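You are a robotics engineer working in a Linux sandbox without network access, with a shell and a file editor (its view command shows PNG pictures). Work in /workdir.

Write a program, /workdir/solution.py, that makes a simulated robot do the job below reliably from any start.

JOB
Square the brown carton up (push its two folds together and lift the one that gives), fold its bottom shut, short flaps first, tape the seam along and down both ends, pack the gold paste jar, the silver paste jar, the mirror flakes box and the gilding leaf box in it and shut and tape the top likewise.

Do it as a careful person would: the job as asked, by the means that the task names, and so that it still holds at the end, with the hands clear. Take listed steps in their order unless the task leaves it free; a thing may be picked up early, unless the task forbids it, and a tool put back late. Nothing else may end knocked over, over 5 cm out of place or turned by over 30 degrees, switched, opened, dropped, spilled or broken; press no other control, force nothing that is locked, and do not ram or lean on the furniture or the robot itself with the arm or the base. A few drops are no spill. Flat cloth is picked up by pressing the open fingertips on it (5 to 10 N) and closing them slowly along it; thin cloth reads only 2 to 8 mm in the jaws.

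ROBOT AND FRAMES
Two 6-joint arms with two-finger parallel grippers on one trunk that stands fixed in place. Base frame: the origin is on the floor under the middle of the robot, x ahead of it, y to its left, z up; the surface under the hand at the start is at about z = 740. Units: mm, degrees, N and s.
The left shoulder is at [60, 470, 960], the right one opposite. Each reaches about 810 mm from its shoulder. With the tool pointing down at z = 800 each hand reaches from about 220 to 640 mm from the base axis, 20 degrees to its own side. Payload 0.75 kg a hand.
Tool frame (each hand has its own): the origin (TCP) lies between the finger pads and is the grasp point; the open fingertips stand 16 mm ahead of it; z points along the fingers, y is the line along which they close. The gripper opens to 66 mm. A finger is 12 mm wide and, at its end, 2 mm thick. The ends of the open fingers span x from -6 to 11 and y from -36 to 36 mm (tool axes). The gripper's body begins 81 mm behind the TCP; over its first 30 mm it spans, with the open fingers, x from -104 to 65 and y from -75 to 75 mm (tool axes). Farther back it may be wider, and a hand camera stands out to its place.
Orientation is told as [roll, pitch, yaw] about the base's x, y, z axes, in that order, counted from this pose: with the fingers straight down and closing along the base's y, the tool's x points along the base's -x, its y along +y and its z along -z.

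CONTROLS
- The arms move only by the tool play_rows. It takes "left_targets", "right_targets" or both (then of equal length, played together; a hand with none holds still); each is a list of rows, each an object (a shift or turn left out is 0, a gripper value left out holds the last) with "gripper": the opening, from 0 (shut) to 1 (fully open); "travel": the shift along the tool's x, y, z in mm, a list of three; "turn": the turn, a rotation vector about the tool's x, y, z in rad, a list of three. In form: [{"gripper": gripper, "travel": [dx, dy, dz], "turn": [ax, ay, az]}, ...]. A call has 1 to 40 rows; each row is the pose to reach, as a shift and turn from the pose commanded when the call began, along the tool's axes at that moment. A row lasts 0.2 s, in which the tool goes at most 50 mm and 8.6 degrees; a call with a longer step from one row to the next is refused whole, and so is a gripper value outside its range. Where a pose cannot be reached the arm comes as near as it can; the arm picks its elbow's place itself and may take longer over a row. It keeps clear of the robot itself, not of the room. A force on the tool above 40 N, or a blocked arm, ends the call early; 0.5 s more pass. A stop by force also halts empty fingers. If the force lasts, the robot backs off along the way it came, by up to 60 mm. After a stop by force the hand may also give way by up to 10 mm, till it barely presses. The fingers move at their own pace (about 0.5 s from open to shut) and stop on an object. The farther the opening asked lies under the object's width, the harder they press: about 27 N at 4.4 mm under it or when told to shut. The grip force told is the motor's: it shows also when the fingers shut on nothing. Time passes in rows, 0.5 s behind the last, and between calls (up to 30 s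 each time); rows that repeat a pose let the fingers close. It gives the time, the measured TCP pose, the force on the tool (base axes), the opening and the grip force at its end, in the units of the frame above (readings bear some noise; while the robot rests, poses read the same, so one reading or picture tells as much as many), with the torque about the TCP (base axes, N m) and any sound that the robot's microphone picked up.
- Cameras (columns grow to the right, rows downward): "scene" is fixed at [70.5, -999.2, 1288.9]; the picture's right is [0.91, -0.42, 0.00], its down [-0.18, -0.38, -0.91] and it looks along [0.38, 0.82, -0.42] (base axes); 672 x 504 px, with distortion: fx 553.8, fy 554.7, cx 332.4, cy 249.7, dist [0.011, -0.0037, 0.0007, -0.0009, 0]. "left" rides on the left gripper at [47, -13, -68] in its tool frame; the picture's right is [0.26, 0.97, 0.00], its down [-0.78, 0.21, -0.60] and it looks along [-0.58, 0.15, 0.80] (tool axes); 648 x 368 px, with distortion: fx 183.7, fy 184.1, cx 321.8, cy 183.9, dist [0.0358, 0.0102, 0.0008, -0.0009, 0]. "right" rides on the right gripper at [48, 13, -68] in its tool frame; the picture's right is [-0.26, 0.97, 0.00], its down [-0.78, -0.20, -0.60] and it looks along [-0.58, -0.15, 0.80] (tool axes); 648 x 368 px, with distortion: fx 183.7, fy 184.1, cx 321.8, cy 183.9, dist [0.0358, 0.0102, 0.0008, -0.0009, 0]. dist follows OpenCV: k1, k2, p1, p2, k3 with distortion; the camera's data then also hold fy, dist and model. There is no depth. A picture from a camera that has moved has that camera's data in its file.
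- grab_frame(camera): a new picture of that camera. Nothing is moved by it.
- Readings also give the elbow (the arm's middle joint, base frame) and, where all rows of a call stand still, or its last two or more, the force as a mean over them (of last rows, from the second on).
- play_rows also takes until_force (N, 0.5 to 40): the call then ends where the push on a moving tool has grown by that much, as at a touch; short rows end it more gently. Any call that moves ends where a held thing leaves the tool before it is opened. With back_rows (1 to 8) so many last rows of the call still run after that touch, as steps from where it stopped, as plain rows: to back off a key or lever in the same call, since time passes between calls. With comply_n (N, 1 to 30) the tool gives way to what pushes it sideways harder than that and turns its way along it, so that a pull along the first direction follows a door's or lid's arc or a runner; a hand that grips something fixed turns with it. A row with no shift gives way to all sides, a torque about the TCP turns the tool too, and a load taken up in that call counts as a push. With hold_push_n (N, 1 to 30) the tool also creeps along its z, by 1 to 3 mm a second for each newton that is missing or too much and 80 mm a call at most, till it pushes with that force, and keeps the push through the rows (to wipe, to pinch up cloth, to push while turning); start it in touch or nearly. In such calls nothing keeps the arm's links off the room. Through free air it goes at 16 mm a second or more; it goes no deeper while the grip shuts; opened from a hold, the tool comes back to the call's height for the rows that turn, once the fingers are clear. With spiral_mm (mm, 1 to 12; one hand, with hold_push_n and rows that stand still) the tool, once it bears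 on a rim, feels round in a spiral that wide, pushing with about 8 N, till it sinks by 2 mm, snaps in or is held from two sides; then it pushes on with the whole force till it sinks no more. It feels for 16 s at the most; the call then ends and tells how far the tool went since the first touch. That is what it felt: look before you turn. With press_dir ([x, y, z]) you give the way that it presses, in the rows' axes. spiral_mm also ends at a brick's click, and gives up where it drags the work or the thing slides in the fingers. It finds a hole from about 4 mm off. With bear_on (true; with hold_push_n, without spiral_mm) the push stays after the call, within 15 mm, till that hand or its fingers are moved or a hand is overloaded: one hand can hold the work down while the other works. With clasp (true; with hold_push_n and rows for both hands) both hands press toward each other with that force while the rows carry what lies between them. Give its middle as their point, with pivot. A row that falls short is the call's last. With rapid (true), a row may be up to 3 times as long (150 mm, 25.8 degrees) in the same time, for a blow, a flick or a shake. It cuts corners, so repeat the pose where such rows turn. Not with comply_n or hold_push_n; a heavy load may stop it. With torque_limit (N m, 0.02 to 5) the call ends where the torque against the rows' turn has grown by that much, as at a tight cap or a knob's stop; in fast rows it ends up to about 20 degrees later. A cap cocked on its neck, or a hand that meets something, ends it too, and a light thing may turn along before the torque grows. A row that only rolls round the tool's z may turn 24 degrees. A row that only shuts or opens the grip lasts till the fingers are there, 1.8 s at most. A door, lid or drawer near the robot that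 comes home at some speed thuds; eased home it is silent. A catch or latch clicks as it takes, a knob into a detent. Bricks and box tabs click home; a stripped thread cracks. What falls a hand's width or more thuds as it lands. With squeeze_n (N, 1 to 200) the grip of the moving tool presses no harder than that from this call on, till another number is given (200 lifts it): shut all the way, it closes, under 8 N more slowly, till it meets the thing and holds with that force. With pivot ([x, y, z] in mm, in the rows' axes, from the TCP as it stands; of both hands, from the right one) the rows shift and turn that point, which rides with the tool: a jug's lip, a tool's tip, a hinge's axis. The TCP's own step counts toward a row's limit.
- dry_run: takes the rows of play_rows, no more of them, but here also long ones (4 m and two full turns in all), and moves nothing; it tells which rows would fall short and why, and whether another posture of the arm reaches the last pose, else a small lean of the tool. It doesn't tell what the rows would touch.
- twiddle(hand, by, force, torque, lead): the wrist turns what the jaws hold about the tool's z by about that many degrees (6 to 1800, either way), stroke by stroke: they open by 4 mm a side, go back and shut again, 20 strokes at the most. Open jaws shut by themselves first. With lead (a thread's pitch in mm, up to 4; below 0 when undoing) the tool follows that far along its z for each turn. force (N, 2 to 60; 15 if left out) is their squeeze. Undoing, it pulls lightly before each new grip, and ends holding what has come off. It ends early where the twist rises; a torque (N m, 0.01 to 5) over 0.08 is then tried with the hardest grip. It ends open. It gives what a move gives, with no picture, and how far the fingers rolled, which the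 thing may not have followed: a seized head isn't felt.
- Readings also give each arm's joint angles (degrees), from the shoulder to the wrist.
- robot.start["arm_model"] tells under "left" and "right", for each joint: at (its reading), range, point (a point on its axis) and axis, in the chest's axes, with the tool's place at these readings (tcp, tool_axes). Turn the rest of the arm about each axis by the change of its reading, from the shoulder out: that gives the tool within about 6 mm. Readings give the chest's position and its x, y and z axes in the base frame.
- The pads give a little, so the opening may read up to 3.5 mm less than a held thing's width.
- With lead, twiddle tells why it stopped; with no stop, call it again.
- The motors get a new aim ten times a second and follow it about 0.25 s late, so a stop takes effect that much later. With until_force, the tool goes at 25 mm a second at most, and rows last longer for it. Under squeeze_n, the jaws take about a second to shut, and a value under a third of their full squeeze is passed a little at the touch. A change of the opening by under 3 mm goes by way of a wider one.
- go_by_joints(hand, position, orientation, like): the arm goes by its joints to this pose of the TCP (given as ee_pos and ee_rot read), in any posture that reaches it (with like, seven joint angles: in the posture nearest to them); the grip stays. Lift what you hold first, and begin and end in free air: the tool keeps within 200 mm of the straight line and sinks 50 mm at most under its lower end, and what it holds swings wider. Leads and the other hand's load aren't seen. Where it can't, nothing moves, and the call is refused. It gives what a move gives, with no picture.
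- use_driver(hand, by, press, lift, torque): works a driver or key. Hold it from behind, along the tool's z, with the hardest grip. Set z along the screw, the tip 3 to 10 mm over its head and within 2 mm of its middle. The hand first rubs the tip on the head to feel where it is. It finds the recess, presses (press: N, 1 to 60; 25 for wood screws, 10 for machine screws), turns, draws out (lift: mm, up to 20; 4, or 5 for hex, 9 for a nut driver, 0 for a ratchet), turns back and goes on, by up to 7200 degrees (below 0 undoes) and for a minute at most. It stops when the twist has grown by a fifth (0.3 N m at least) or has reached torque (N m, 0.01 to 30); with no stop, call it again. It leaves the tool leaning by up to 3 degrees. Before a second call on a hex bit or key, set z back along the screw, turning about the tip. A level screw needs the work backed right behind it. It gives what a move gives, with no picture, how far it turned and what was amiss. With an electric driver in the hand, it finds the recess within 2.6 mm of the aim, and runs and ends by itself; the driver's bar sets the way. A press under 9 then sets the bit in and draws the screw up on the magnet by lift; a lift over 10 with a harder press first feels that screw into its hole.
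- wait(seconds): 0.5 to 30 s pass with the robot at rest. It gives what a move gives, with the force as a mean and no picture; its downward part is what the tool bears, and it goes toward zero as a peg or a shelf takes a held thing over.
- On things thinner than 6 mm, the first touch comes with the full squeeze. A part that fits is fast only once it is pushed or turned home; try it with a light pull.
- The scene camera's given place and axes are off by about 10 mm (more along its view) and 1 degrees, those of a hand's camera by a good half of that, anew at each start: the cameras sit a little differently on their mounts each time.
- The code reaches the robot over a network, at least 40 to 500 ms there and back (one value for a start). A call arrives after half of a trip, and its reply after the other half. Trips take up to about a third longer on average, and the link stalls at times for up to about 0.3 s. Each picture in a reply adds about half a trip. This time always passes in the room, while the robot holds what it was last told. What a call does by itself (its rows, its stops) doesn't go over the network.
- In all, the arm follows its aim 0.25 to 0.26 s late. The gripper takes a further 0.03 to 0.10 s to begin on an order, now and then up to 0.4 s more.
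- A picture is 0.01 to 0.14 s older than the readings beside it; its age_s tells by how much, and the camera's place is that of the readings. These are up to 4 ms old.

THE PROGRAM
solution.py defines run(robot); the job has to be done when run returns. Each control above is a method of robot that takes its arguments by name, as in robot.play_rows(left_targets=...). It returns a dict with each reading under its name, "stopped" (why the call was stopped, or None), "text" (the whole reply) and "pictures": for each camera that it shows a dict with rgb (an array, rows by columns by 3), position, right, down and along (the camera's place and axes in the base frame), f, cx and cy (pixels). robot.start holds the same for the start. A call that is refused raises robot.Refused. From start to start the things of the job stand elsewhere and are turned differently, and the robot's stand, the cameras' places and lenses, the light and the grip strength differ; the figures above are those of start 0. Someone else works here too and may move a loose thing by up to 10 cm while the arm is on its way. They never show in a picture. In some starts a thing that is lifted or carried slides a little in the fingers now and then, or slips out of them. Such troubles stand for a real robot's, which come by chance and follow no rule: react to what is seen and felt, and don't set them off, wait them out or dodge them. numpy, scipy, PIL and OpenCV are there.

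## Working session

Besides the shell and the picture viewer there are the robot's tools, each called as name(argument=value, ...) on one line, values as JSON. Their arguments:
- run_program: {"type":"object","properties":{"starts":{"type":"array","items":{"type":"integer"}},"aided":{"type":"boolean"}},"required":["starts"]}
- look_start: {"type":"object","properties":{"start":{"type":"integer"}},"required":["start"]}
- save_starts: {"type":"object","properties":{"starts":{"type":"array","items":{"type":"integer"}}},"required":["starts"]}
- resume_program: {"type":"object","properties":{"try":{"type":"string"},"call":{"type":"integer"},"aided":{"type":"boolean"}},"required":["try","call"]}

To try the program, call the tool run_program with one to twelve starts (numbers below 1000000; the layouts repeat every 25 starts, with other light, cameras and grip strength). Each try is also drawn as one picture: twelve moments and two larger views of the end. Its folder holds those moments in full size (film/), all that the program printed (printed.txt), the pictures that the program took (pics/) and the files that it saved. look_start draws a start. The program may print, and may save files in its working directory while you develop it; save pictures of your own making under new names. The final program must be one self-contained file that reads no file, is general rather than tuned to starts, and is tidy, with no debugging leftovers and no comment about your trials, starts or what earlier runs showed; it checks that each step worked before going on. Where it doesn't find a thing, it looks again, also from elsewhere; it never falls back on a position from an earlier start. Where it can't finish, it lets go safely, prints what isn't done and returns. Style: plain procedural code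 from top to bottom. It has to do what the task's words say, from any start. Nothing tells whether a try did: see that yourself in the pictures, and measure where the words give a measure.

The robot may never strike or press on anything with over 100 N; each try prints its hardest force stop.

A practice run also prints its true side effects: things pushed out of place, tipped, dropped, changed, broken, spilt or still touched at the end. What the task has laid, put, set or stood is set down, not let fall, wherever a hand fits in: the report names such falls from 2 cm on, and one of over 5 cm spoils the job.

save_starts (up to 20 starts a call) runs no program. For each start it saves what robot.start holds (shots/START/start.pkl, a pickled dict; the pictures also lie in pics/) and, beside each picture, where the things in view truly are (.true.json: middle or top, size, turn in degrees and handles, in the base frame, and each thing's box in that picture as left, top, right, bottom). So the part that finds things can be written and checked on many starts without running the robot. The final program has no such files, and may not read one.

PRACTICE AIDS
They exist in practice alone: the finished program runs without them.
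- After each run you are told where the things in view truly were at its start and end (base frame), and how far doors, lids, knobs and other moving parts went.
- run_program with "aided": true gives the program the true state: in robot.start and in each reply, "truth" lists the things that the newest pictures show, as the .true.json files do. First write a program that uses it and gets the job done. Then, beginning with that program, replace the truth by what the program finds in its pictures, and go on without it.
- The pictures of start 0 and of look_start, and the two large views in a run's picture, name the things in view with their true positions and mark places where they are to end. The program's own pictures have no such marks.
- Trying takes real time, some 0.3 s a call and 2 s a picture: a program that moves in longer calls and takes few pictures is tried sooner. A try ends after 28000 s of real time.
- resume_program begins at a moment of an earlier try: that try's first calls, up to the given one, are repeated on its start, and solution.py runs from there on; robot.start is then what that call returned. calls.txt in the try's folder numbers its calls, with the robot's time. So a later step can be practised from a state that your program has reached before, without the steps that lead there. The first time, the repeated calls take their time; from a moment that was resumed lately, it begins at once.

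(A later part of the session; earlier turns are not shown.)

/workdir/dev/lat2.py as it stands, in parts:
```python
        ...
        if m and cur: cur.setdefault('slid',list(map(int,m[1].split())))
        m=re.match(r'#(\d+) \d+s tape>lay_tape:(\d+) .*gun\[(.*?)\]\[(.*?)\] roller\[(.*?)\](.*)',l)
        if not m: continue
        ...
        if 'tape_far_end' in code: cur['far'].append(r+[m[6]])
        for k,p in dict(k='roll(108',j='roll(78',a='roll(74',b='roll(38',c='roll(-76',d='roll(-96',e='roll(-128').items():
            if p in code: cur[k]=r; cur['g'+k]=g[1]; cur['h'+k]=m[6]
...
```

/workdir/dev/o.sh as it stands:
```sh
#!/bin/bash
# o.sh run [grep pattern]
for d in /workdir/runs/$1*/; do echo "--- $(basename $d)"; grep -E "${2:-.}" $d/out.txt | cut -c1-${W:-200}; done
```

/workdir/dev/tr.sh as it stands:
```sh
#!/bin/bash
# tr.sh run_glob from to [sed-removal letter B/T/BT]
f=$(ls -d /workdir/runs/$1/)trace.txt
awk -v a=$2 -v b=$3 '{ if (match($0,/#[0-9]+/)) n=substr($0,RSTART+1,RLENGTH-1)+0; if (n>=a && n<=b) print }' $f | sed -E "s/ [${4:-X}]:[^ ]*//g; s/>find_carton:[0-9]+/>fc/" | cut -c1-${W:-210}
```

run_program(starts=[303,353,322,315,317,318,321,324], aided=true)

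```text
start 303: the program ran to its end; ended at 1052 s after 583 calls; force stops 0; side effects: none; picture: runs/069_start303/film.png
truly, at the start (base frame, mm): brown carton middle [456.0, -247.0, 742.0], turned -28.0 degrees; gold paste jar middle [372.0, -47.0, 758.0], turned 172.0 degrees; brown carton inside top [437.0, -282.0, 813.0], turned -28.0 degrees; silver paste jar middle [566.0, -46.0, 758.0], turned 27.0 degrees; mirror flakes box middle [453.0, -38.0, 757.0], turned -89.0 degrees; gilding leaf box middle [463.0, 127.0, 754.0], turned -19.0 degrees; brown carton left bottom flap middle [393.0, -302.0, 748.0], turned to 0.0 degrees (shut 90.0, open 0.0); brown carton front bottom flap middle [418.0, -319.0, 742.0], turned to 0.0 degrees (shut 90.0, open 0.0); brown carton left wall middle [429.0, -233.0, 748.0], turned to 2.0 degrees (shut 90.0, open 0.0); brown carton back bottom flap middle [542.0, -384.0, 751.0], turned to 0.0 degrees (shut 90.0, open 0.0); brown carton right bottom flap middle [571.0, -394.0, 744.0], turned to -0.0 degrees (shut 90.0, open 0.0); brown carton back wall middle [580.0, -312.0, 751.0], turned to 178.0 degrees (shut 90.0, open 0.0); red tape gun middle [501.0, -562.0, 769.0], turned 20.0 degrees; brown carton left top flap middle [465.0, -164.0, 748.0], turned to 0.0 degrees (shut 90.0, open 0.0); brown carton front top flap middle [493.0, -175.0, 742.0], turned to 0.0 degrees (shut 90.0, open 0.0); brown carton back top flap middle [617.0, -240.0, 751.0], turned to 0.0 degrees (shut 90.0, open 0.0)
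truly, at the end (base frame, mm): brown carton middle [388.0, 40.0, 787.0], turned -13.0 degrees; brown carton left wall middle [272.0, -6.0, 787.0], turned to 90.1 degrees (shut 90.0, open 0.0); brown carton left top flap middle [307.0, -15.0, 829.0], turned to 89.9 degrees (shut 90.0, open 0.0); brown carton back top flap middle [362.0, -65.0, 833.0], turned to 90.2 degrees (shut 90.0, open 0.0); brown carton front top flap middle [380.0, 6.0, 833.0], turned to 90.2 degrees (shut 90.0, open 0.0); brown carton back wall middle [354.0, -99.0, 787.0], turned to 89.9 degrees (shut 90.0, open 0.0); brown carton right top flap middle [435.0, -45.0, 829.0], turned to 89.9 degrees (shut 90.0, open 0.0); brown carton right wall middle [470.0, -53.0, 787.0], turned to 90.1 degrees (shut 90.0, open 0.0)
truly, parts that move: brown carton left bottom flap turns from 90 (shut) to 0 (open) degrees: 0 at the start, 0 to 152.5 on the way, 89.7 at the end; brown carton front bottom flap turns from 90 (shut) to 0 (open) degrees: 0 at the start, -1.6 to 90.4 on the way, 90 at the end; brown carton left wall turns from 90 (shut) to 0 (open) degrees: 2 at the start, 2 to 135 on the way, 90.1 at the end; brown carton back bottom flap turns from 90 (shut) to 0 (open) degrees: 0 at the start, -9.4 to 90.4 on the way, 90 at the end; brown carton right bottom flap turns from 90 (shut) to 0 (open) degrees: -0 at the start, -0 to 153.1 on the way, 89.7 at the end; brown carton back wall turns from 90 (shut) to 0 (open) degrees: 178 at the start, 45 to 178 on the way, 89.9 at the end; brown carton left top flap turns from 90 (shut) to 0 (open) degrees: 0 at the start, 0 to 125.7 on the way, 89.9 at the end; brown carton front top flap turns from 90 (shut) to 0 (open) degrees: 0 at the start, -96.7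 to 90.3 on the way, 90.2 at the end

start 353: the program ran to its end; ended at 1092 s after 594 calls; force stops 0; side effects: none; picture: runs/069_start353/film.png
truly, at the start (base frame, mm): brown carton middle [456.0, -247.0, 742.0], turned -28.0 degrees; gold paste jar middle [372.0, -47.0, 758.0], turned 172.0 degrees; brown carton inside top [437.0, -282.0, 813.0], turned -28.0 degrees; silver paste jar middle [566.0, -46.0, 758.0], turned 27.0 degrees; mirror flakes box middle [453.0, -38.0, 757.0], turned -89.0 degrees; gilding leaf box middle [463.0, 127.0, 754.0], turned -19.0 degrees; brown carton front bottom flap middle [418.0, -319.0, 742.0], turned to 0.0 degrees (shut 90.0, open 0.0); brown carton back bottom flap middle [542.0, -384.0, 751.0], turned to 0.0 degrees (shut 90.0, open 0.0); brown carton left bottom flap middle [393.0, -302.0, 748.0], turned to 0.0 degrees (shut 90.0, open 0.0); red tape gun middle [501.0, -562.0, 769.0], turned 20.0 degrees; brown carton right bottom flap middle [571.0, -394.0, 744.0], turned to -0.0 degrees (shut 90.0, open 0.0); brown carton back wall middle [580.0, -312.0, 751.0], turned to 178.0 degrees (shut 90.0, open 0.0); brown carton left wall middle [429.0, -233.0, 748.0], turned to 2.0 degrees (shut 90.0, open 0.0); brown carton left top flap middle [465.0, -164.0, 748.0], turned to 0.0 degrees (shut 90.0, open 0.0); brown carton front top flap middle [493.0, -175.0, 742.0], turned to 0.0 degrees (shut 90.0, open 0.0); brown carton back top flap middle [617.0, -240.0, 751.0], turned to 0.0 degrees (shut 90.0, open 0.0)
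truly, at the end (base frame, mm): brown carton middle [382.0, 36.0, 787.0], turned -11.0 degrees; brown carton left wall middle [268.0, -14.0, 787.0], turned to 89.6 degrees (shut 90.0, open 0.0); brown carton left top flap middle [303.0, -21.0, 829.0], turned to 90.0 degrees (shut 90.0, open 0.0); brown carton back top flap middle [361.0, -70.0, 833.0], turned to 89.8 degrees (shut 90.0, open 0.0); brown carton front top flap middle [375.0, 1.0, 833.0], turned to 90.3 degrees (shut 90.0, open 0.0); brown carton back wall middle [354.0, -105.0, 787.0], turned to 90.4 degrees (shut 90.0, open 0.0); brown carton back bottom flap middle [361.0, -70.0, 742.0], turned to 90.0 degrees (shut 90.0, open 0.0); brown carton right wall middle [468.0, -54.0, 787.0], turned to 89.6 degrees (shut 90.0, open 0.0)
truly, parts that move: brown carton front bottom flap turns from 90 (shut) to 0 (open) degrees: 0 at the start, -2.2 to 90.5 on the way, 90 at the end; brown carton back bottom flap turns from 90 (shut) to 0 (open) degrees: 0 at the start, -8.9 to 90.4 on the way, 90 at the end; brown carton left bottom flap turns from 90 (shut) to 0 (open) degrees: 0 at the start, 0 to 154.1 on the way, 89.7 at the end; brown carton right bottom flap turns from 90 (shut) to 0 (open) degrees: -0 at the start, -0 to 155.7 on the way, 89.7 at the end; brown carton back wall turns from 90 (shut) to 0 (open) degrees: 178 at the start, 45 to 178 on the way, 90.4 at the end; brown carton left wall turns from 90 (shut) to 0 (open) degrees: 2 at the start, 2 to 135 on the way, 89.6 at the end; brown carton left top flap turns from 90 (shut) to 0 (open) degrees: 0 at the start, 0 to 131.2 on the way, 90 at the end; brown carton front top flap turns from 90 (shut) to 0 (open) degrees: 0 at the start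, -96.7 to 90.3 on the way, 90.3 at the end

start 322: the program ran to its end; ended at 1080 s after 527 calls; force stops 0; side effects: none; picture: runs/069_start322/film.png
truly, at the start (base frame, mm): brown carton middle [488.0, -140.0, 742.0], turned -86.0 degrees; gold paste jar middle [452.0, 162.0, 758.0], turned -73.0 degrees; brown carton inside top [448.0, -143.0, 813.0], turned -86.0 degrees; silver paste jar middle [326.0, 88.0, 758.0], turned 12.0 degrees; mirror flakes box middle [420.0, 67.0, 757.0], turned 178.0 degrees; gilding leaf box middle [543.0, 78.0, 754.0], turned -165.0 degrees; brown carton left bottom flap middle [409.0, -115.0, 748.0], turned to 0.0 degrees (shut 90.0, open 0.0); brown carton front bottom flap middle [407.0, -145.0, 742.0], turned to 0.0 degrees (shut 90.0, open 0.0); brown carton back bottom flap middle [415.0, -285.0, 751.0], turned to 0.0 degrees (shut 90.0, open 0.0); brown carton left wall middle [486.0, -110.0, 748.0], turned to 2.0 degrees (shut 90.0, open 0.0); brown carton right bottom flap middle [421.0, -315.0, 744.0], turned to -0.0 degrees (shut 90.0, open 0.0); brown carton back wall middle [497.0, -280.0, 751.0], turned to 178.0 degrees (shut 90.0, open 0.0); brown carton left top flap middle [563.0, -105.0, 748.0], turned to 0.0 degrees (shut 90.0, open 0.0); brown carton front top flap middle [569.0, -135.0, 742.0], turned to 0.0 degrees (shut 90.0, open 0.0); brown carton back top flap middle [578.0, -275.0, 751.0], turned to 0.0 degrees (shut 90.0, open 0.0)
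truly, at the end (base frame, mm): brown carton middle [374.0, 48.0, 787.0], turned -10.0 degrees; brown carton left wall middle [261.0, -4.0, 787.0], turned to 90.3 degrees (shut 90.0, open 0.0); brown carton left top flap middle [296.0, -11.0, 829.0], turned to 90.0 degrees (shut 90.0, open 0.0); brown carton back top flap middle [354.0, -58.0, 833.0], turned to 90.0 degrees (shut 90.0, open 0.0); brown carton front top flap middle [368.0, 13.0, 833.0], turned to 90.3 degrees (shut 90.0, open 0.0); brown carton back wall middle [347.0, -93.0, 787.0], turned to 89.7 degrees (shut 90.0, open 0.0)
truly, parts that move: brown carton left bottom flap turns from 90 (shut) to 0 (open) degrees: 0 at the start, 0 to 154.5 on the way, 89.7 at the end; brown carton front bottom flap turns from 90 (shut) to 0 (open) degrees: 0 at the start, -0.1 to 90.4 on the way, 90 at the end; brown carton back bottom flap turns from 90 (shut) to 0 (open) degrees: 0 at the start, -9.7 to 90.4 on the way, 90 at the end; brown carton left wall turns from 90 (shut) to 0 (open) degrees: 2 at the start, 2 to 135 on the way, 90.3 at the end; brown carton right bottom flap turns from 90 (shut) to 0 (open) degrees: -0 at the start, -0 to 155.5 on the way, 89.7 at the end; brown carton back wall turns from 90 (shut) to 0 (open) degrees: 178 at the start, 45 to 178 on the way, 89.7 at the end; brown carton left top flap turns from 90 (shut) to 0 (open) degrees: 0 at the start, 0 to 130.4 on the way, 90 at the end; brown carton front top flap turns from 90 (shut) to 0 (open) degrees: 0 at the start, -97.2 to 90.3 on the way, 90.3 at the end

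start 315: the program ran to its end; ended at 1054 s after 549 calls; force stops 0; side effects: none; picture: runs/069_start315/film.png
truly, at the start (base frame, mm): brown carton middle [361.0, -93.0, 742.0], turned -103.0 degrees; gold paste jar middle [306.0, 98.0, 758.0], turned -125.0 degrees; brown carton inside top [322.0, -84.0, 813.0], turned -103.0 degrees; silver paste jar middle [406.0, 68.0, 758.0], turned -105.0 degrees; mirror flakes box middle [576.0, 168.0, 757.0], turned -172.0 degrees; gilding leaf box middle [598.0, -18.0, 754.0], turned 166.0 degrees; brown carton back wall middle [330.0, -229.0, 751.0], turned to 178.0 degrees (shut 90.0, open 0.0); brown carton back bottom flap middle [251.0, -211.0, 751.0], turned to 0.0 degrees (shut 90.0, open 0.0); brown carton left wall middle [368.0, -63.0, 748.0], turned to 2.0 degrees (shut 90.0, open 0.0); brown carton front bottom flap middle [282.0, -75.0, 742.0], turned to 0.0 degrees (shut 90.0, open 0.0); brown carton left bottom flap middle [292.0, -46.0, 748.0], turned to 0.0 degrees (shut 90.0, open 0.0); brown carton back top flap middle [409.0, -247.0, 751.0], turned to 0.0 degrees (shut 90.0, open 0.0); brown carton left top flap middle [443.0, -81.0, 748.0], turned to 0.0 degrees (shut 90.0, open 0.0); brown carton front top flap middle [440.0, -111.0, 742.0], turned to 0.0 degrees (shut 90.0, open 0.0); red tape gun middle [425.0, -416.0, 769.0], turned 2.0 degrees
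truly, at the end (base frame, mm): brown carton middle [381.0, 42.0, 787.0], turned -12.0 degrees; brown carton left wall middle [265.0, -7.0, 787.0], turned to 90.8 degrees (shut 90.0, open 0.0); brown carton left top flap middle [300.0, -15.0, 829.0], turned to 90.0 degrees (shut 90.0, open 0.0); brown carton back top flap middle [356.0, -64.0, 833.0], turned to 90.0 degrees (shut 90.0, open 0.0); brown carton front top flap middle [374.0, 7.0, 833.0], turned to 90.3 degrees (shut 90.0, open 0.0); brown carton back wall middle [349.0, -98.0, 787.0], turned to 89.2 degrees (shut 90.0, open 0.0); brown carton right top flap middle [430.0, -42.0, 829.0], turned to 90.0 degrees (shut 90.0, open 0.0); brown carton right wall middle [465.0, -50.0, 787.0], turned to 90.8 degrees (shut 90.0, open 0.0)
truly, parts that move: brown carton back wall turns from 90 (shut) to 0 (open) degrees: 178 at the start, 45 to 178 on the way, 89.2 at the end; brown carton back bottom flap turns from 90 (shut) to 0 (open) degrees: 0 at the start, -8.8 to 90.4 on the way, 90 at the end; brown carton left wall turns from 90 (shut) to 0 (open) degrees: 2 at the start, 2 to 135 on the way, 90.8 at the end; brown carton front bottom flap turns from 90 (shut) to 0 (open) degrees: 0 at the start, 0 to 90.4 on the way, 90 at the end; brown carton left bottom flap turns from 90 (shut) to 0 (open) degrees: 0 at the start, 0 to 152.8 on the way, 89.7 at the end; brown carton back top flap turns from 90 (shut) to 0 (open) degrees: 0 at the start, -99.4 to 90.3 on the way, 90 at the end; brown carton left top flap turns from 90 (shut) to 0 (open) degrees: 0 at the start, 0 to 129.6 on the way, 90 at the end; brown carton front top flap turns from 90 (shut) to 0 (open) degrees: 0 at the start, -94.3 to 90.3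 on the way, 90.3 at the end

start 317: the program ran to its end; ended at 1081 s after 614 calls; force stops 0; side effects: none; picture: runs/069_start317/film.png
truly, at the start (base frame, mm): brown carton middle [407.0, -251.0, 742.0], turned -60.0 degrees; gold paste jar middle [606.0, 37.0, 758.0], turned -129.0 degrees; brown carton inside top [372.0, -270.0, 813.0], turned -60.0 degrees; silver paste jar middle [477.0, 50.0, 758.0], turned -117.0 degrees; mirror flakes box middle [387.0, 71.0, 757.0], turned -84.0 degrees; gilding leaf box middle [432.0, -75.0, 754.0], turned 170.0 degrees; brown carton front bottom flap middle [336.0, -291.0, 742.0], turned to 0.0 degrees (shut 90.0, open 0.0); brown carton left bottom flap middle [325.0, -263.0, 748.0], turned to 0.0 degrees (shut 90.0, open 0.0); brown carton back bottom flap middle [406.0, -412.0, 751.0], turned to 0.0 degrees (shut 90.0, open 0.0); brown carton left wall middle [392.0, -225.0, 748.0], turned to 2.0 degrees (shut 90.0, open 0.0); brown carton back wall middle [476.0, -372.0, 751.0], turned to 178.0 degrees (shut 90.0, open 0.0); brown carton left top flap middle [459.0, -186.0, 748.0], turned to 0.0 degrees (shut 90.0, open 0.0); brown carton front top flap middle [477.0, -210.0, 742.0], turned to 0.0 degrees (shut 90.0, open 0.0); brown carton back top flap middle [547.0, -332.0, 751.0], turned to 0.0 degrees (shut 90.0, open 0.0); red tape gun middle [506.0, -585.0, 769.0], turned 6.0 degrees
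truly, at the end (base frame, mm): brown carton middle [388.0, 36.0, 787.0], turned -10.0 degrees; brown carton left wall middle [276.0, -17.0, 787.0], turned to 89.8 degrees (shut 90.0, open 0.0); brown carton left top flap middle [311.0, -23.0, 829.0], turned to 90.0 degrees (shut 90.0, open 0.0); brown carton back top flap middle [370.0, -71.0, 833.0], turned to 90.1 degrees (shut 90.0, open 0.0); brown carton front top flap middle [382.0, 1.0, 833.0], turned to 90.3 degrees (shut 90.0, open 0.0); brown carton back wall middle [364.0, -106.0, 787.0], turned to 90.2 degrees (shut 90.0, open 0.0)
truly, parts that move: brown carton front bottom flap turns from 90 (shut) to 0 (open) degrees: 0 at the start, 0 to 90.5 on the way, 90 at the end; brown carton left bottom flap turns from 90 (shut) to 0 (open) degrees: 0 at the start, 0 to 153.9 on the way, 89.7 at the end; brown carton back bottom flap turns from 90 (shut) to 0 (open) degrees: 0 at the start, -8.9 to 90.4 on the way, 90 at the end; brown carton left wall turns from 90 (shut) to 0 (open) degrees: 2 at the start, 2 to 135 on the way, 89.8 at the end; brown carton back wall turns from 90 (shut) to 0 (open) degrees: 178 at the start, 45 to 178 on the way, 90.2 at the end; brown carton left top flap turns from 90 (shut) to 0 (open) degrees: 0 at the start, 0 to 130.5 on the way, 90 at the end; brown carton front top flap turns from 90 (shut) to 0 (open) degrees: 0 at the start, -99.1 to 90.3 on the way, 90.3 at the end; brown carton back top flap turns from 90 (shut) to 0 (open) degrees: 0 at the start, -98.1 to 90.3 on the way, 90.1 at the end

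start 318: the program ran to its end; ended at 1180 s after 707 calls; force stops 0; side effects: none; picture: runs/069_start318/film.png
truly, at the start (base frame, mm): gold paste jar middle [350.0, -65.0, 758.0], turned 168.0 degrees; brown carton inside top [397.0, -302.0, 813.0], turned -62.0 degrees; silver paste jar middle [467.0, -95.0, 758.0], turned 41.0 degrees; mirror flakes box middle [619.0, -156.0, 757.0], turned -67.0 degrees; gilding leaf box middle [578.0, 51.0, 754.0], turned -100.0 degrees; brown carton back bottom flap middle [426.0, -445.0, 751.0], turned to 0.0 degrees (shut 90.0, open 0.0); brown carton front bottom flap middle [360.0, -322.0, 742.0], turned to 0.0 degrees (shut 90.0, open 0.0); brown carton right bottom flap middle [444.0, -470.0, 744.0], turned to -0.0 degrees (shut 90.0, open 0.0); brown carton left bottom flap middle [349.0, -294.0, 748.0], turned to 0.0 degrees (shut 90.0, open 0.0); brown carton back wall middle [498.0, -407.0, 751.0], turned to 178.0 degrees (shut 90.0, open 0.0); brown carton left wall middle [417.0, -257.0, 748.0], turned to 2.0 degrees (shut 90.0, open 0.0); brown carton back top flap middle [569.0, -368.0, 751.0], turned to 0.0 degrees (shut 90.0, open 0.0); brown carton left top flap middle [485.0, -220.0, 748.0], turned to 0.0 degrees (shut 90.0, open 0.0); red tape gun middle [510.0, -608.0, 769.0], turned 15.0 degrees
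truly, at the end (base frame, mm): brown carton middle [387.0, 40.0, 787.0], turned -15.0 degrees; brown carton left wall middle [273.0, -4.0, 787.0], turned to 87.3 degrees (shut 90.0, open 0.0); brown carton left top flap middle [308.0, -11.0, 829.0], turned to 90.0 degrees (shut 90.0, open 0.0); brown carton back top flap middle [366.0, -66.0, 833.0], turned to 90.0 degrees (shut 90.0, open 0.0); brown carton front top flap middle [378.0, 6.0, 833.0], turned to 90.3 degrees (shut 90.0, open 0.0); brown carton back wall middle [356.0, -100.0, 787.0], turned to 92.7 degrees (shut 90.0, open 0.0); brown carton back bottom flap middle [366.0, -66.0, 742.0], turned to 90.0 degrees (shut 90.0, open 0.0); brown carton front bottom flap middle [378.0, 6.0, 742.0], turned to 90.0 degrees (shut 90.0, open 0.0); brown carton right wall middle [470.0, -57.0, 787.0], turned to 87.3 degrees (shut 90.0, open 0.0)
truly, parts that move: brown carton back bottom flap turns from 90 (shut) to 0 (open) degrees: 0 at the start, -10.1 to 90.4 on the way, 90 at the end; brown carton front bottom flap turns from 90 (shut) to 0 (open) degrees: 0 at the start, -2.2 to 90.4 on the way, 90 at the end; brown carton right bottom flap turns from 90 (shut) to 0 (open) degrees: -0 at the start, -0 to 153.3 on the way, 89.7 at the end; brown carton left bottom flap turns from 90 (shut) to 0 (open) degrees: 0 at the start, 0 to 151.4 on the way, 89.7 at the end; brown carton back wall turns from 90 (shut) to 0 (open) degrees: 178 at the start, 45 to 178 on the way, 92.7 at the end; brown carton left wall turns from 90 (shut) to 0 (open) degrees: 2 at the start, 2 to 135 on the way, 87.3 at the end; brown carton back top flap turns from 90 (shut) to 0 (open) degrees: 0 at the start, -99 to 90.3 on the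 way, 90 at the end; brown carton left top flap turns from 90 (shut) to 0 (open) degrees: 0 at the start, 0 to 129.5 on the way, 90 at the end

start 321: the program ran to its end; ended at 1004 s after 530 calls; force stops 0; side effects: none; picture: runs/069_start321/film.png
truly, at the start (base frame, mm): brown carton middle [385.0, -70.0, 742.0], turned 16.0 degrees; gold paste jar middle [311.0, 218.0, 758.0], turned -85.0 degrees; brown carton inside top [396.0, -108.0, 813.0], turned 16.0 degrees; silver paste jar middle [454.0, 268.0, 758.0], turned -44.0 degrees; mirror flakes box middle [410.0, 167.0, 757.0], turned 21.0 degrees; gilding leaf box middle [525.0, 178.0, 754.0], turned -168.0 degrees; brown carton left wall middle [356.0, -78.0, 748.0], turned to 2.0 degrees (shut 90.0, open 0.0); brown carton left bottom flap middle [378.0, -153.0, 748.0], turned to 0.0 degrees (shut 90.0, open 0.0); brown carton front bottom flap middle [408.0, -148.0, 742.0], turned to 0.0 degrees (shut 90.0, open 0.0); brown carton left top flap middle [334.0, -4.0, 748.0], turned to 0.0 degrees (shut 90.0, open 0.0); brown carton front top flap middle [362.0, 8.0, 742.0], turned to 0.0 degrees (shut 90.0, open 0.0); brown carton back wall middle [519.0, -31.0, 751.0], turned to 178.0 degrees (shut 90.0, open 0.0); brown carton back bottom flap middle [542.0, -109.0, 751.0], turned to 0.0 degrees (shut 90.0, open 0.0); brown carton back top flap middle [497.0, 48.0, 751.0], turned to 0.0 degrees (shut 90.0, open 0.0); brown carton right bottom flap middle [570.0, -96.0, 744.0], turned to -0.0 degrees (shut 90.0, open 0.0); red tape gun middle [421.0, -385.0, 769.0], turned 6.0 degrees
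truly, at the end (base frame, mm): brown carton middle [384.0, 39.0, 787.0], turned -14.0 degrees; brown carton left wall middle [268.0, -7.0, 787.0], turned to 90.2 degrees (shut 90.0, open 0.0); brown carton left top flap middle [303.0, -16.0, 829.0], turned to 89.7 degrees (shut 90.0, open 0.0); brown carton back top flap middle [358.0, -66.0, 833.0], turned to 90.1 degrees (shut 90.0, open 0.0); brown carton front top flap middle [376.0, 4.0, 833.0], turned to 89.9 degrees (shut 90.0, open 0.0); brown carton back wall middle [350.0, -101.0, 787.0], turned to 89.8 degrees (shut 90.0, open 0.0); brown carton back bottom flap middle [358.0, -66.0, 742.0], turned to 90.0 degrees (shut 90.0, open 0.0); brown carton right top flap middle [431.0, -46.0, 829.0], turned to 89.7 degrees (shut 90.0, open 0.0); brown carton right wall middle [466.0, -55.0, 787.0], turned to 90.2 degrees (shut 90.0, open 0.0); red tape gun middle [424.0, -387.0, 769.0], turned 3.0 degrees
truly, parts that move: brown carton left wall turns from 90 (shut) to 0 (open) degrees: 2 at the start, 2 to 135 on the way, 90.2 at the end; brown carton left bottom flap turns from 90 (shut) to 0 (open) degrees: 0 at the start, 0 to 154.2 on the way, 89.7 at the end; brown carton front bottom flap turns from 90 (shut) to 0 (open) degrees: 0 at the start, -1 to 90.4 on the way, 90 at the end; brown carton left top flap turns from 90 (shut) to 0 (open) degrees: 0 at the start, 0 to 127.2 on the way, 89.7 at the end; brown carton front top flap turns from 90 (shut) to 0 (open) degrees: 0 at the start, -93.3 to 90.3 on the way, 89.9 at the end; brown carton back wall turns from 90 (shut) to 0 (open) degrees: 178 at the start, 45 to 178 on the way, 89.8 at the end; brown carton back bottom flap turns from 90 (shut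) to 0 (open) degrees: 0 at the start, -8.9 to 90.4 on the way, 90 at the end; brown carton back top flap turns from 90 (shut) to 0 (open) degrees: 0 at the start, -102 to 90.3 on the way, 90.1 at the end

start 324: the program ran to its end; ended at 887 s after 546 calls; force stops 0; side effects: none; picture: runs/069_start324/film.png
truly, at the start (base frame, mm): gold paste jar middle [410.0, 146.0, 758.0], turned 35.0 degrees; brown carton inside top [445.0, -142.0, 813.0], turned -78.0 degrees; silver paste jar middle [496.0, 236.0, 758.0], turned -112.0 degrees; mirror flakes box middle [504.0, 99.0, 757.0], turned -111.0 degrees; gilding leaf box middle [636.0, 87.0, 754.0], turned -11.0 degrees; brown carton left bottom flap middle [402.0, -120.0, 748.0], turned to 0.0 degrees (shut 90.0, open 0.0); brown carton front bottom flap middle [405.0, -151.0, 742.0], turned to 0.0 degrees (shut 90.0, open 0.0); brown carton left wall middle [478.0, -104.0, 748.0], turned to 2.0 degrees (shut 90.0, open 0.0); brown carton back bottom flap middle [435.0, -287.0, 751.0], turned to 0.0 degrees (shut 90.0, open 0.0); brown carton right bottom flap middle [445.0, -316.0, 744.0], turned to -0.0 degrees (shut 90.0, open 0.0); brown carton back wall middle [514.0, -270.0, 751.0], turned to 178.0 degrees (shut 90.0, open 0.0); brown carton left top flap middle [553.0, -87.0, 748.0], turned to 0.0 degrees (shut 90.0, open 0.0); brown carton front top flap middle [563.0, -116.0, 742.0], turned to 0.0 degrees (shut 90.0, open 0.0)
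truly, at the end (base frame, mm): brown carton middle [392.0, 43.0, 787.0], turned -13.0 degrees; brown carton left wall middle [277.0, -3.0, 787.0], turned to 89.7 degrees (shut 90.0, open 0.0); brown carton left top flap middle [312.0, -11.0, 829.0], turned to 89.9 degrees (shut 90.0, open 0.0); brown carton back top flap middle [368.0, -62.0, 833.0], turned to 90.1 degrees (shut 90.0, open 0.0); brown carton front top flap middle [384.0, 9.0, 833.0], turned to 90.3 degrees (shut 90.0, open 0.0); brown carton back wall middle [360.0, -97.0, 787.0], turned to 90.3 degrees (shut 90.0, open 0.0); brown carton back bottom flap middle [368.0, -62.0, 742.0], turned to 90.0 degrees (shut 90.0, open 0.0); brown carton right top flap middle [440.0, -42.0, 829.0], turned to 89.9 degrees (shut 90.0, open 0.0); brown carton right wall middle [475.0, -50.0, 787.0], turned to 89.7 degrees (shut 90.0, open 0.0)
truly, parts that move: brown carton left bottom flap turns from 90 (shut) to 0 (open) degrees: 0 at the start, 0 to 151.9 on the way, 89.7 at the end; brown carton front bottom flap turns from 90 (shut) to 0 (open) degrees: 0 at the start, 0 to 90.4 on the way, 90 at the end; brown carton left wall turns from 90 (shut) to 0 (open) degrees: 2 at the start, 2 to 135 on the way, 89.7 at the end; brown carton back bottom flap turns from 90 (shut) to 0 (open) degrees: 0 at the start, -10.4 to 90.4 on the way, 90 at the end; brown carton right bottom flap turns from 90 (shut) to 0 (open) degrees: -0 at the start, -0 to 152.5 on the way, 89.7 at the end; brown carton back wall turns from 90 (shut) to 0 (open) degrees: 178 at the start, 45 to 178 on the way, 90.3 at the end; brown carton left top flap turns from 90 (shut) to 0 (open) degrees: 0 at the start, 0 to 126.5 on the way,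 89.9 at the end; brown carton front top flap turns from 90 (shut) to 0 (open) degrees: 0 at the start, -96.2 to 90.3 on the way, 90.3 at the end
```

```bash
cd /workdir/dev; ./o.sh 069 'TROUBLE|STOPPED|thud|MISSING' | grep -v crease_short | uniq; python3 lat2.py 069 | sed -n '1,3p;11,40p'
```

```text
--- 069_start303
#319 STOPPED pack>take_item:1151 stopped in row 4 (left hand): the held thing left the tool; the commanded pose is now the measured one
TROUBLE Trouble('stopped in row 4 (left hand): the held thing left the tool; the commanded pose is now the measured one') [('pack', 1951), ('take_item', 1151), ('move', 272), ('play', 253)]
--- 069_start315
--- 069_start317
--- 069_start318
TROUBLE Trouble('the tape tore off early') [('tape_seam', 1882), ('lay_tape', 1861), ('roll', 1806)]
--- 069_start321
--- 069_start322
--- 069_start324
--- 069_start353
near, near-b, r0, b, g0, gb, ge, fit tilt, fit z, slid z
[ 3.88  0.69  1.56  3.19 -0.12  0.31  0.38 -0.75 -6.25 -2.31]
[3.46 4.12 7.54 3.8  2.52 2.11 1.83 2.56 5.39 8.31]Traceback (most recent call last):
  File "/workdir/dev/lat2.py", line 26, in <module>
    B=np.array([[c['far'][-1][2],*c['k'][::2],*c['j'][::2],c['a'][0],c['d'][0],c['near'][3][2]] for c in R]); print('z far, k x z, j x z, a x, d x, near z'); print(np.percentile(B,[0,5,50,95,100],axis=0))
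                                  ~^^^^^
KeyError: 'k'
```

```bash
cd /workdir/dev; sed -i "s/k='roll(108',j='roll(78',a='roll(74'/k='roll(109',j='roll(79',a='roll(75'/" lat2.py; python3 lat2.py 069 | sed -n '11,40p'; n=$(grep -B3 'tore off' ../runs/069_start318/out.txt | grep -o '^#[0-9]*' | tail -1 | tr -d '#'); W=250 ./tr.sh 069_start318 $((n-22)) $((n+2)) BT | sed -E 's/tape>lay_tape//; s/ q[0-9]+//g'; grep -E '^==|slid ' ../runs/069_start318/out.txt | sed -n 4,14p | cut -c1-150
```

```text
z far, k x z, j x z, a x, d x, near z
[[-19.    82.    11.    71.    11.    70.   -97.   -29.  ]
 [-16.    82.75  13.25  71.75  11.    70.   -97.   -28.25]
 [-10.5   89.5   16.    77.5   17.    76.   -91.5  -24.  ]
 [ -3.5  100.75  22.75  87.    22.25  86.   -86.75 -19.  ]
 [  1.   103.    25.    87.    23.    86.   -86.   -16.  ]]
span far [34 34 34 35 37 38 38 41] span near [33 34 36 38 39 40 41 43]
far [-0.11  2.87] 2.1 1.9 -3.0 4.0
b [0.03 3.25] 3.8 3.8 -9.0 5.0
c [0.06 5.69] 3.5 3.5 -7.0 5.0
d [-0.11  1.73] 3.0 2.8 -6.0 5.0
near [0.23 4.41] 3.5 2.9 -5.0 6.0
{'k': 6, 'j': 0, 'a': 14, 'b': 16, 'c': 16, 'd': 10, 'e': 0} 16
far first-stroke y vs takes [(13, 51)]
#308 467s :1844 L[355 -28 921]e[1 0 -1]F[1 0 19]w66.0 R[512 -62 1072]e[1 3 -5]F[13 8 -1]w21.6 C[388 -39 -14 90 116 0] gun[15 2 -4][1 4 1] roller[127 10 -62]  
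#309 468s :1844 R[512 -62 1070]e[2 3 -6]F[8 6 0]w21.6 C[388 -39 -14 90 116 0] gun[15 3 -3][-1 4 0] roller[125 10 -63]  
#310 470s :1844 L[354 -28 921]e[1 0 -1]F[1 -3 19]w66.0 R[494 -60 1072]e[6 -1 -4]F[15 7 -1]w21.8 C[388 -39 -14 90 116 0] gun[15 3 -3][0 4 1] roller[114 8 -61]  
#311 471s :1844 R[492 -60 1072]e[4 -1 -4]F[2 -1 -6]w21.8 C[388 -39 -14 90 116 0] gun[15 3 -3][-2 4 2] roller[115 4 -61]  
#312 471s :1844 L[358 -26 921]e[5 2 -1]F[0 -3 18]w66.0 R[484 -52 1072]e[-4 7 -5]F[16 6 -1]w22.8 C[388 -39 -14 90 116 0] gun[16 4 -3][0 3 6] roller[115 10 -62]  
#313 473s :1844 L[358 -26 921]e[5 2 -1]F[0 -4 20]w66.0 R[482 -51 1087]e[-6 7 -5]F[-5 -10 -10]w22.8 C[388 -39 -14 90 116 0] gun[16 5 -3][-3 4 6] roller[117 10 -47]  rip
#314 474s :1844 R[482 -51 1089]e[-6 7 -4]F[2 -6 -7]w22.8 C[388 -39 -14 90 116 0] gun[15 5 -3][-1 4 6] roller[114 10 -44]  
#315 475s :1844 L[359 -25 921]e[5 2 -1]F[0 -2 19]w66.0 R[483 -50 1104]e[-5 8 -9]F[-5 -9 -11]w22.8 C[388 -39 -14 90 116 0] gun[15 5 -3][-1 4 6] roller[114 10 -29]  rip
#316 476s :1845 R[483 -50 1106]e[-5 8 -8]F[7 0 -4]w22.8 C[388 -39 -14 90 116 0] gun[16 5 -3][-4 3 6] roller[115 8 -29]  
#317 479s :1845 L[357 -26 920]e[3 2 -1]F[0 5 16]w66.0 R[476 -52 1138]e[-3 4 -1]F[6 3 -3]w22.3 C[388 -39 -14 90 116 0] gun[15 5 -4][-1 3 4] roller[107 8 5]  rip
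#318 481s :1846 L[354 -27 921]e[1 1 -1]F[0 3 18]w66.0 R[451 -48 1140]e[5 -1 1]F[11 9 4]w21.9 C[388 -39 -14 90 116 0] gun[16 4 -3][-3 4 4] roller[103 6 9]  
#319 482s :1847 R[451 -48 1140]e[5 -1 1]F[3 -1 -3]w21.9 C[388 -39 -14 90 116 0] gun[16 4 -3][-3 4 4] roller[103 6 9]  
#320 484s :1847 L[354 -27 921]e[0 0 -1]F[0 3 18]w66.0 R[451 -52 1122]e[8 -6 -5]F[10 3 1]w22.3 C[388 -39 -14 90 116 0] gun[16 5 -4][-1 4 6] roller[115 -1 -7]  rip, rip
#321 486s :1850 L[352 -28 921]e[-1 0 -1]F[-1 2 18]w66.0 R[424 -43 1107]e[17 -6 -20]F[15 7 1]w22.9 C[362 -33 -13 90 116 0] gun[16 5 -4][-2 4 6] roller[115 -8 -23]  rip
#322 488s :1851 L[351 -29 962]e[-2 -1 0]F[1 0 -5]w66.0 C[313 -22 -12 90 117 0] gun[17 4 -3][-3 4 1] roller[115 -1 -29]  
#323 494s :1853 L[403 28 955]e[-1 -1 -1]F[1 0 2]w0.0 C[312 -22 -12 90 117 1] gun[17 4 -4][-3 4 1] roller[115 -2 -29]  
>>   #326 fit :1854 w1 [362 -33 -15 87 90 90 77 90] sh0.60 err[ 50.9 -11.3  -3.3  -3.1]
#327 498s :1857 L[379 32 917]e[1 -1 -2]F[6 -3 19]w0.0 C[310 -22 -12 90 116 0] gun[17 3 -3][-3 4 1] roller[116 -3 -28]  
#328 499s :1859 R[409 -34 1107]e[2 2 -20]F[4 2 -4]w21.6 C[310 -22 -12 90 116 0] gun[17 3 -3][-3 4 1] roller[115 -3 -28]  
#329 504s :1859 L[377 31 917]e[-1 -1 -2]F[2 0 19]w0.0 R[274 -2 1139]e[3 0 12]F[4 6 13]w22.6 C[296 -13 -15 93 116 0] gun[15 7 0][-11 -4 6] roller[31 -22 11]  rip
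>> #330 heard :1861 snap
#330 508s :1861 L[377 31 917]e[-1 -1 -2]F[2 0 20]w0.0 R[148 31 1076]e[0 2 -1]F[1 2 6]w23.2 C[296 -13 -15 93 116 0] gun[14 6 1][-12 -4 7] roller[10 -28 12]  snap
>> TROUBLE Trouble('the tape tore off early') [('tape_seam', 1882), ('lay_tape', 1861), ('roll', 1806)]
#331 510s >get_clear:1993 L[377 67 978]e[-1 -1 -1]F[5 -4 -2]w0.0 C[296 -13 -15 93 116 0] gun[14 7 1][-12 -4 7] roller[10 -28 12]  
#332 512s >get_clear:1993 R[121 10 1134]e[-1 2 -5]F[0 0 -9]w21.4 C[297 -13 -15 93 116 0] gun[17 2 1][-5 -2 -3] roller[-50 -48 36]  
== #166 270s fold the bottom shut C[383 -31 -19 95 116 0] B:0,0,0,0 T:,0,1,-0 
== #236 367s tape the bottom C[389 -39 -15 90 116 0] B:90,90,52,52 T:0,0,1,-0 
  #252 slid fit [2 -2 2 -3 2 3] 0.77
  #252 slid [3 0 -3]  gun[-3 0 -2][1 -1 1] roller[406 -493 -120]
  #262 slid fit [1 5 -4 -4 4 -5] 0.84
  #262 slid [-3 0 -11]  gun[7 2 -4][1 5 -1] roller[92 21 29]
== #344 539s tape the bottom C[297 -13 -15 93 116 0] B:90,90,90,90 T:0,,2,0 
  #373 slid fit [2 0 1 -3 2 3] 0.77
  #373 slid [3 0 -3]  gun[-2 0 -2][0 0 1] roller[475 -458 -125]
  #383 slid fit [-5 5 3 0 0 -1] 0.88
  #383 slid [-5 0 3]  gun[0 2 -1][2 0 1] roller[98 -2 35]
```

```bash
cd /workdir/dev; W=250 ./tr.sh 069_start318 250 307 BT | sed -E 's/tape>lay_tape//; s/ q[0-9]+//g; s/L\[[^R]*R\[/R[/; s/ C\[[^]]*\]//' | awk 'NR<14 || NR%2==0 || /rip/' | cut -c1-130; grep -A3 'take_gun' ../runs/069_start318/trace.txt | grep -o 'w2[0-9.]*g[0-9]*' | head -2
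cat >> lat2.py <<'E'
z=np.array([[c['far'][-1][2],c['slid'][0],c['fit'][0],c['fit'][5],c['r0'][2],len(c['far'])] for c in rows if c['far']]); print('zfar slidx fitx fitrz r0z nfar'); print(z.mean(0),z.std(0)); print(np.corrcoef(z.T)[0]); print(sorted(z[:,5]))
E
python3 lat2.py 069 | tail -4;  sed "s/k='roll(109',j='roll(79',a='roll(75'/k='roll(108',j='roll(78',a='roll(74'/" lat2.py > lat3.py; python3 lat3.py 058 059 061 062 063 064 066 | tail -4
```

```text
#250 387s tape>take_gun:1762 R[446 -645 801]e[-1 1 -5]F[5 -3 -10]w21.6g32 gun[-3 0 -2][0 -1 1] roller[406 -493 -120]  
>>   #252 slid fit [2 -2 2 -3 2 3] 0.77
>>   #252 slid [3 0 -3]  gun[-3 0 -2][1 -1 1] roller[406 -493 -120]
#253 396s :1836 R[336 -307 1079]e[2 1 -2]F[6 1 -3]w21.8 gun[-1 3 -3][-2 3 0] roller[49 -279 -36]  
#254 400s :1837 R[422 -131 1173]e[2 3 -7]F[-6 -6 -10]w21.6 gun[6 3 -4][-1 5 -2] roller[85 -80 50]  
>>   #257 fit :1837 w1 [389 -37 -14 91 88 87 45 54] sh0.78 err[0.6 2.6 0.8 0.4]
#258 405s :1839 L[353 -29 929]e[0 -2 5]F[0 -1 9]w66.0 gun[6 3 -3][-2 5 -2] roller[85 -78 51]  
#259 406s :1840 L[352 -28 921]e[-1 -1 -1]F[0 3 18]w66.0 gun[6 2 -4][0 5 -2] roller[85 -78 51]  
#260 409s :1841 R[453 -37 1152]e[1 3 -8]F[-9 -9 -11]w21.6 gun[6 2 -4][-1 5 -1] roller[92 20 29]  
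>>   #262 slid fit [1 5 -4 -4 4 -5] 0.84
>>   #262 slid [-3 0 -11]  gun[7 2 -4][1 5 -1] roller[92 21 29]
#263 411s :1843 R[454 -36 1154]e[2 4 -6]F[6 5 0]w21.6 gun[8 2 -4][-1 5 -1] roller[93 22 30]  
#264 413s :1843 R[483 -53 1131]e[1 3 -8]F[0 0 -1]w21.6 gun[7 3 -4][0 5 -1] roller[126 11 8]  
#265 415s :1844 R[520 -65 1068]e[1 3 -9]F[-12 -7 -9]w21.6 gun[7 2 -4][0 4 -1] roller[126 11 -57]  
#267 417s :1844 R[511 -62 1071]e[1 3 -6]F[13 9 -1]w21.6 gun[7 2 -3][0 5 -2] roller[116 14 -54]  
#269 420s :1844 R[493 -61 1073]e[5 -2 -4]F[16 7 -1]w21.8 gun[7 3 -3][-1 4 2] roller[116 8 -53]  
#271 421s :1844 R[486 -55 1072]e[-2 3 -5]F[9 2 -5]w22.6 gun[7 4 -3][-4 4 5] roller[115 7 -53]  
#272 423s :1844 R[485 -54 1089]e[-3 5 -3]F[-5 -9 -8]w22.8 gun[8 3 -3][-1 4 6] roller[116 13 -36]  rip
#273 424s :1844 R[485 -53 1089]e[-3 5 -3]F[-1 -5 -9]w22.8 gun[8 3 -3][-1 5 6] roller[115 13 -37]  
#275 426s :1844 R[486 -52 1106]e[-2 6 -8]F[2 -4 -8]w22.8 gun[8 4 -3][-1 5 5] roller[115 13 -20]  rip
#276 428s :1844 R[519 -65 1067]e[0 2 -10]F[-4 -2 -4]w21.6 gun[9 3 -3][-1 5 1] roller[131 9 -61]  snap
#278 430s :1844 R[511 -63 1070]e[1 2 -6]F[2 2 -4]w21.6 gun[9 3 -3][-1 5 0] roller[122 9 -57]  
#280 433s :1844 R[494 -60 1072]e[6 -2 -4]F[7 0 -4]w21.8 gun[9 3 -3][0 4 2] roller[115 8 -55]  
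#282 435s :1844 R[483 -52 1088]e[-4 7 -5]F[-4 -9 -10]w22.8 gun[9 4 -3][-2 4 6] roller[116 10 -40]  rip
#284 438s :1844 R[484 -51 1105]e[-4 7 -9]F[-4 -9 -10]w22.8 gun[10 4 -4][0 3 5] roller[114 10 -23]  
>> #286 heard :1844 rip, snap
#286 440s :1844 R[523 -54 1069]e[0 3 -8]F[-12 -8 -8]w21.6 gun[11 3 -4][-1 5 1] roller[132 21 -61]  rip, snap
#287 441s :1844 R[524 -55 1069]e[1 2 -8]F[-2 -2 -6]w21.6 gun[11 3 -3][-1 5 1] roller[134 20 -61]  
#289 443s :1844 R[514 -52 1070]e[1 2 -7]F[-3 -1 -6]w21.6 gun[11 3 -4][-1 5 0] roller[124 21 -59]  
#291 446s :1844 R[496 -50 1072]e[5 -2 -5]F[2 -1 -6]w21.8 gun[12 3 -4][0 5 2] roller[115 19 -58]  
#293 448s :1844 R[488 -41 1085]e[-4 7 -8]F[-5 -9 -9]w22.6 gun[11 4 -3][-2 4 6] roller[117 20 -45]  
#295 451s :1844 R[488 -42 1105]e[-3 6 -8]F[-5 -10 -11]w22.8 gun[11 4 -3][-2 4 6] roller[115 21 -24]  
#297 454s :1844 R[516 -76 1074]e[0 2 -3]F[11 8 0]w21.6 gun[13 2 -3][-1 5 1] roller[133 -2 -58]  
#299 456s :1844 R[507 -73 1070]e[0 3 -7]F[-3 -1 -8]w21.6 gun[12 2 -3][0 5 0] roller[123 -1 -61]  
#301 458s :1844 R[490 -70 1072]e[5 -1 -4]F[2 -1 -5]w21.8 gun[13 3 -3][0 4 2] roller[115 -3 -59]  
#303 461s :1844 R[480 -62 1087]e[-5 6 -6]F[0 -6 -10]w22.6 gun[13 4 -3][-3 4 6] roller[116 -1 -45]  rip
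#305 463s :1844 R[481 -62 1105]e[-3 7 -8]F[5 0 -6]w22.6 gun[14 5 -3][-1 4 6] roller[116 -1 -26]  
#306 465s :1844 R[519 -65 1070]e[0 2 -7]F[-10 -8 -8]w21.6 gun[15 2 -3][-1 5 1] roller[133 9 -64]  snap
w21.6g32
w21.6g32
zfar slidx fitx fitrz r0z nfar
[-11.06  -2.94  -1.82  -2.65  35.82  11.24] [ 6.22  3.17  2.98  1.85  3.94 10.06]
[ 1.    0.39 -0.01  0.29  0.58 -0.75]
[np.int64(6), np.int64(6), np.int64(7), np.int64(7), np.int64(8), np.int64(8), np.int64(8), np.int64(9), np.int64(9), np.int64(10), np.int64(10), np.int64(10), np.int64(10), np.int64(10), np.int64(11), np.int64(11), np.int64(51)]
zfar slidx fitx fitrz r0z nfar
[-11.56  -3.51  -1.54  -2.56  35.54   8.59] [3.72 3.24 3.04 1.84 4.12 1.85]
[ 1.    0.41  0.26  0.32  0.41 -0.14]
[np.int64(6), np.int64(6), np.int64(6), np.int64(6), np.int64(6), np.int64(6), np.int64(6), np.int64(6), np.int64(6), np.int64(6), np.int64(6), np.int64(7), np.int64(7), np.int64(7), np.int64(7), np.int64(7), np.int64(7), np.int64(7), np.int64(7), np.int64(7), np.int64(7), np.int64(7), np.int64(7), np.int64(7), np.int64(8), np.int64(8), np.int64(8), np.int64(8), np.int64(8), np.int64(8), np.int64(9), np.int64(9), np.int64(9), np.int64(9), np.int64(9), np.int64(9), np.int64(9), np.int64(9), np.int64(10), np.int64(10), np.int64(10), np.int64(10), np.int64(10), np.int64(10), np.int64(10), np.int64(10), np.int64(10), np.int64(10), np.int64(10), np.int64(10), np.int64(11), np.int64(11), np.int64(11), np.int64(11), np.int64(11), np.int64(11), np.int64(11), np.int64(11), np.int64(11), np.int64(11), np.int64(11), np.int64(11), np.int64(12)]
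```

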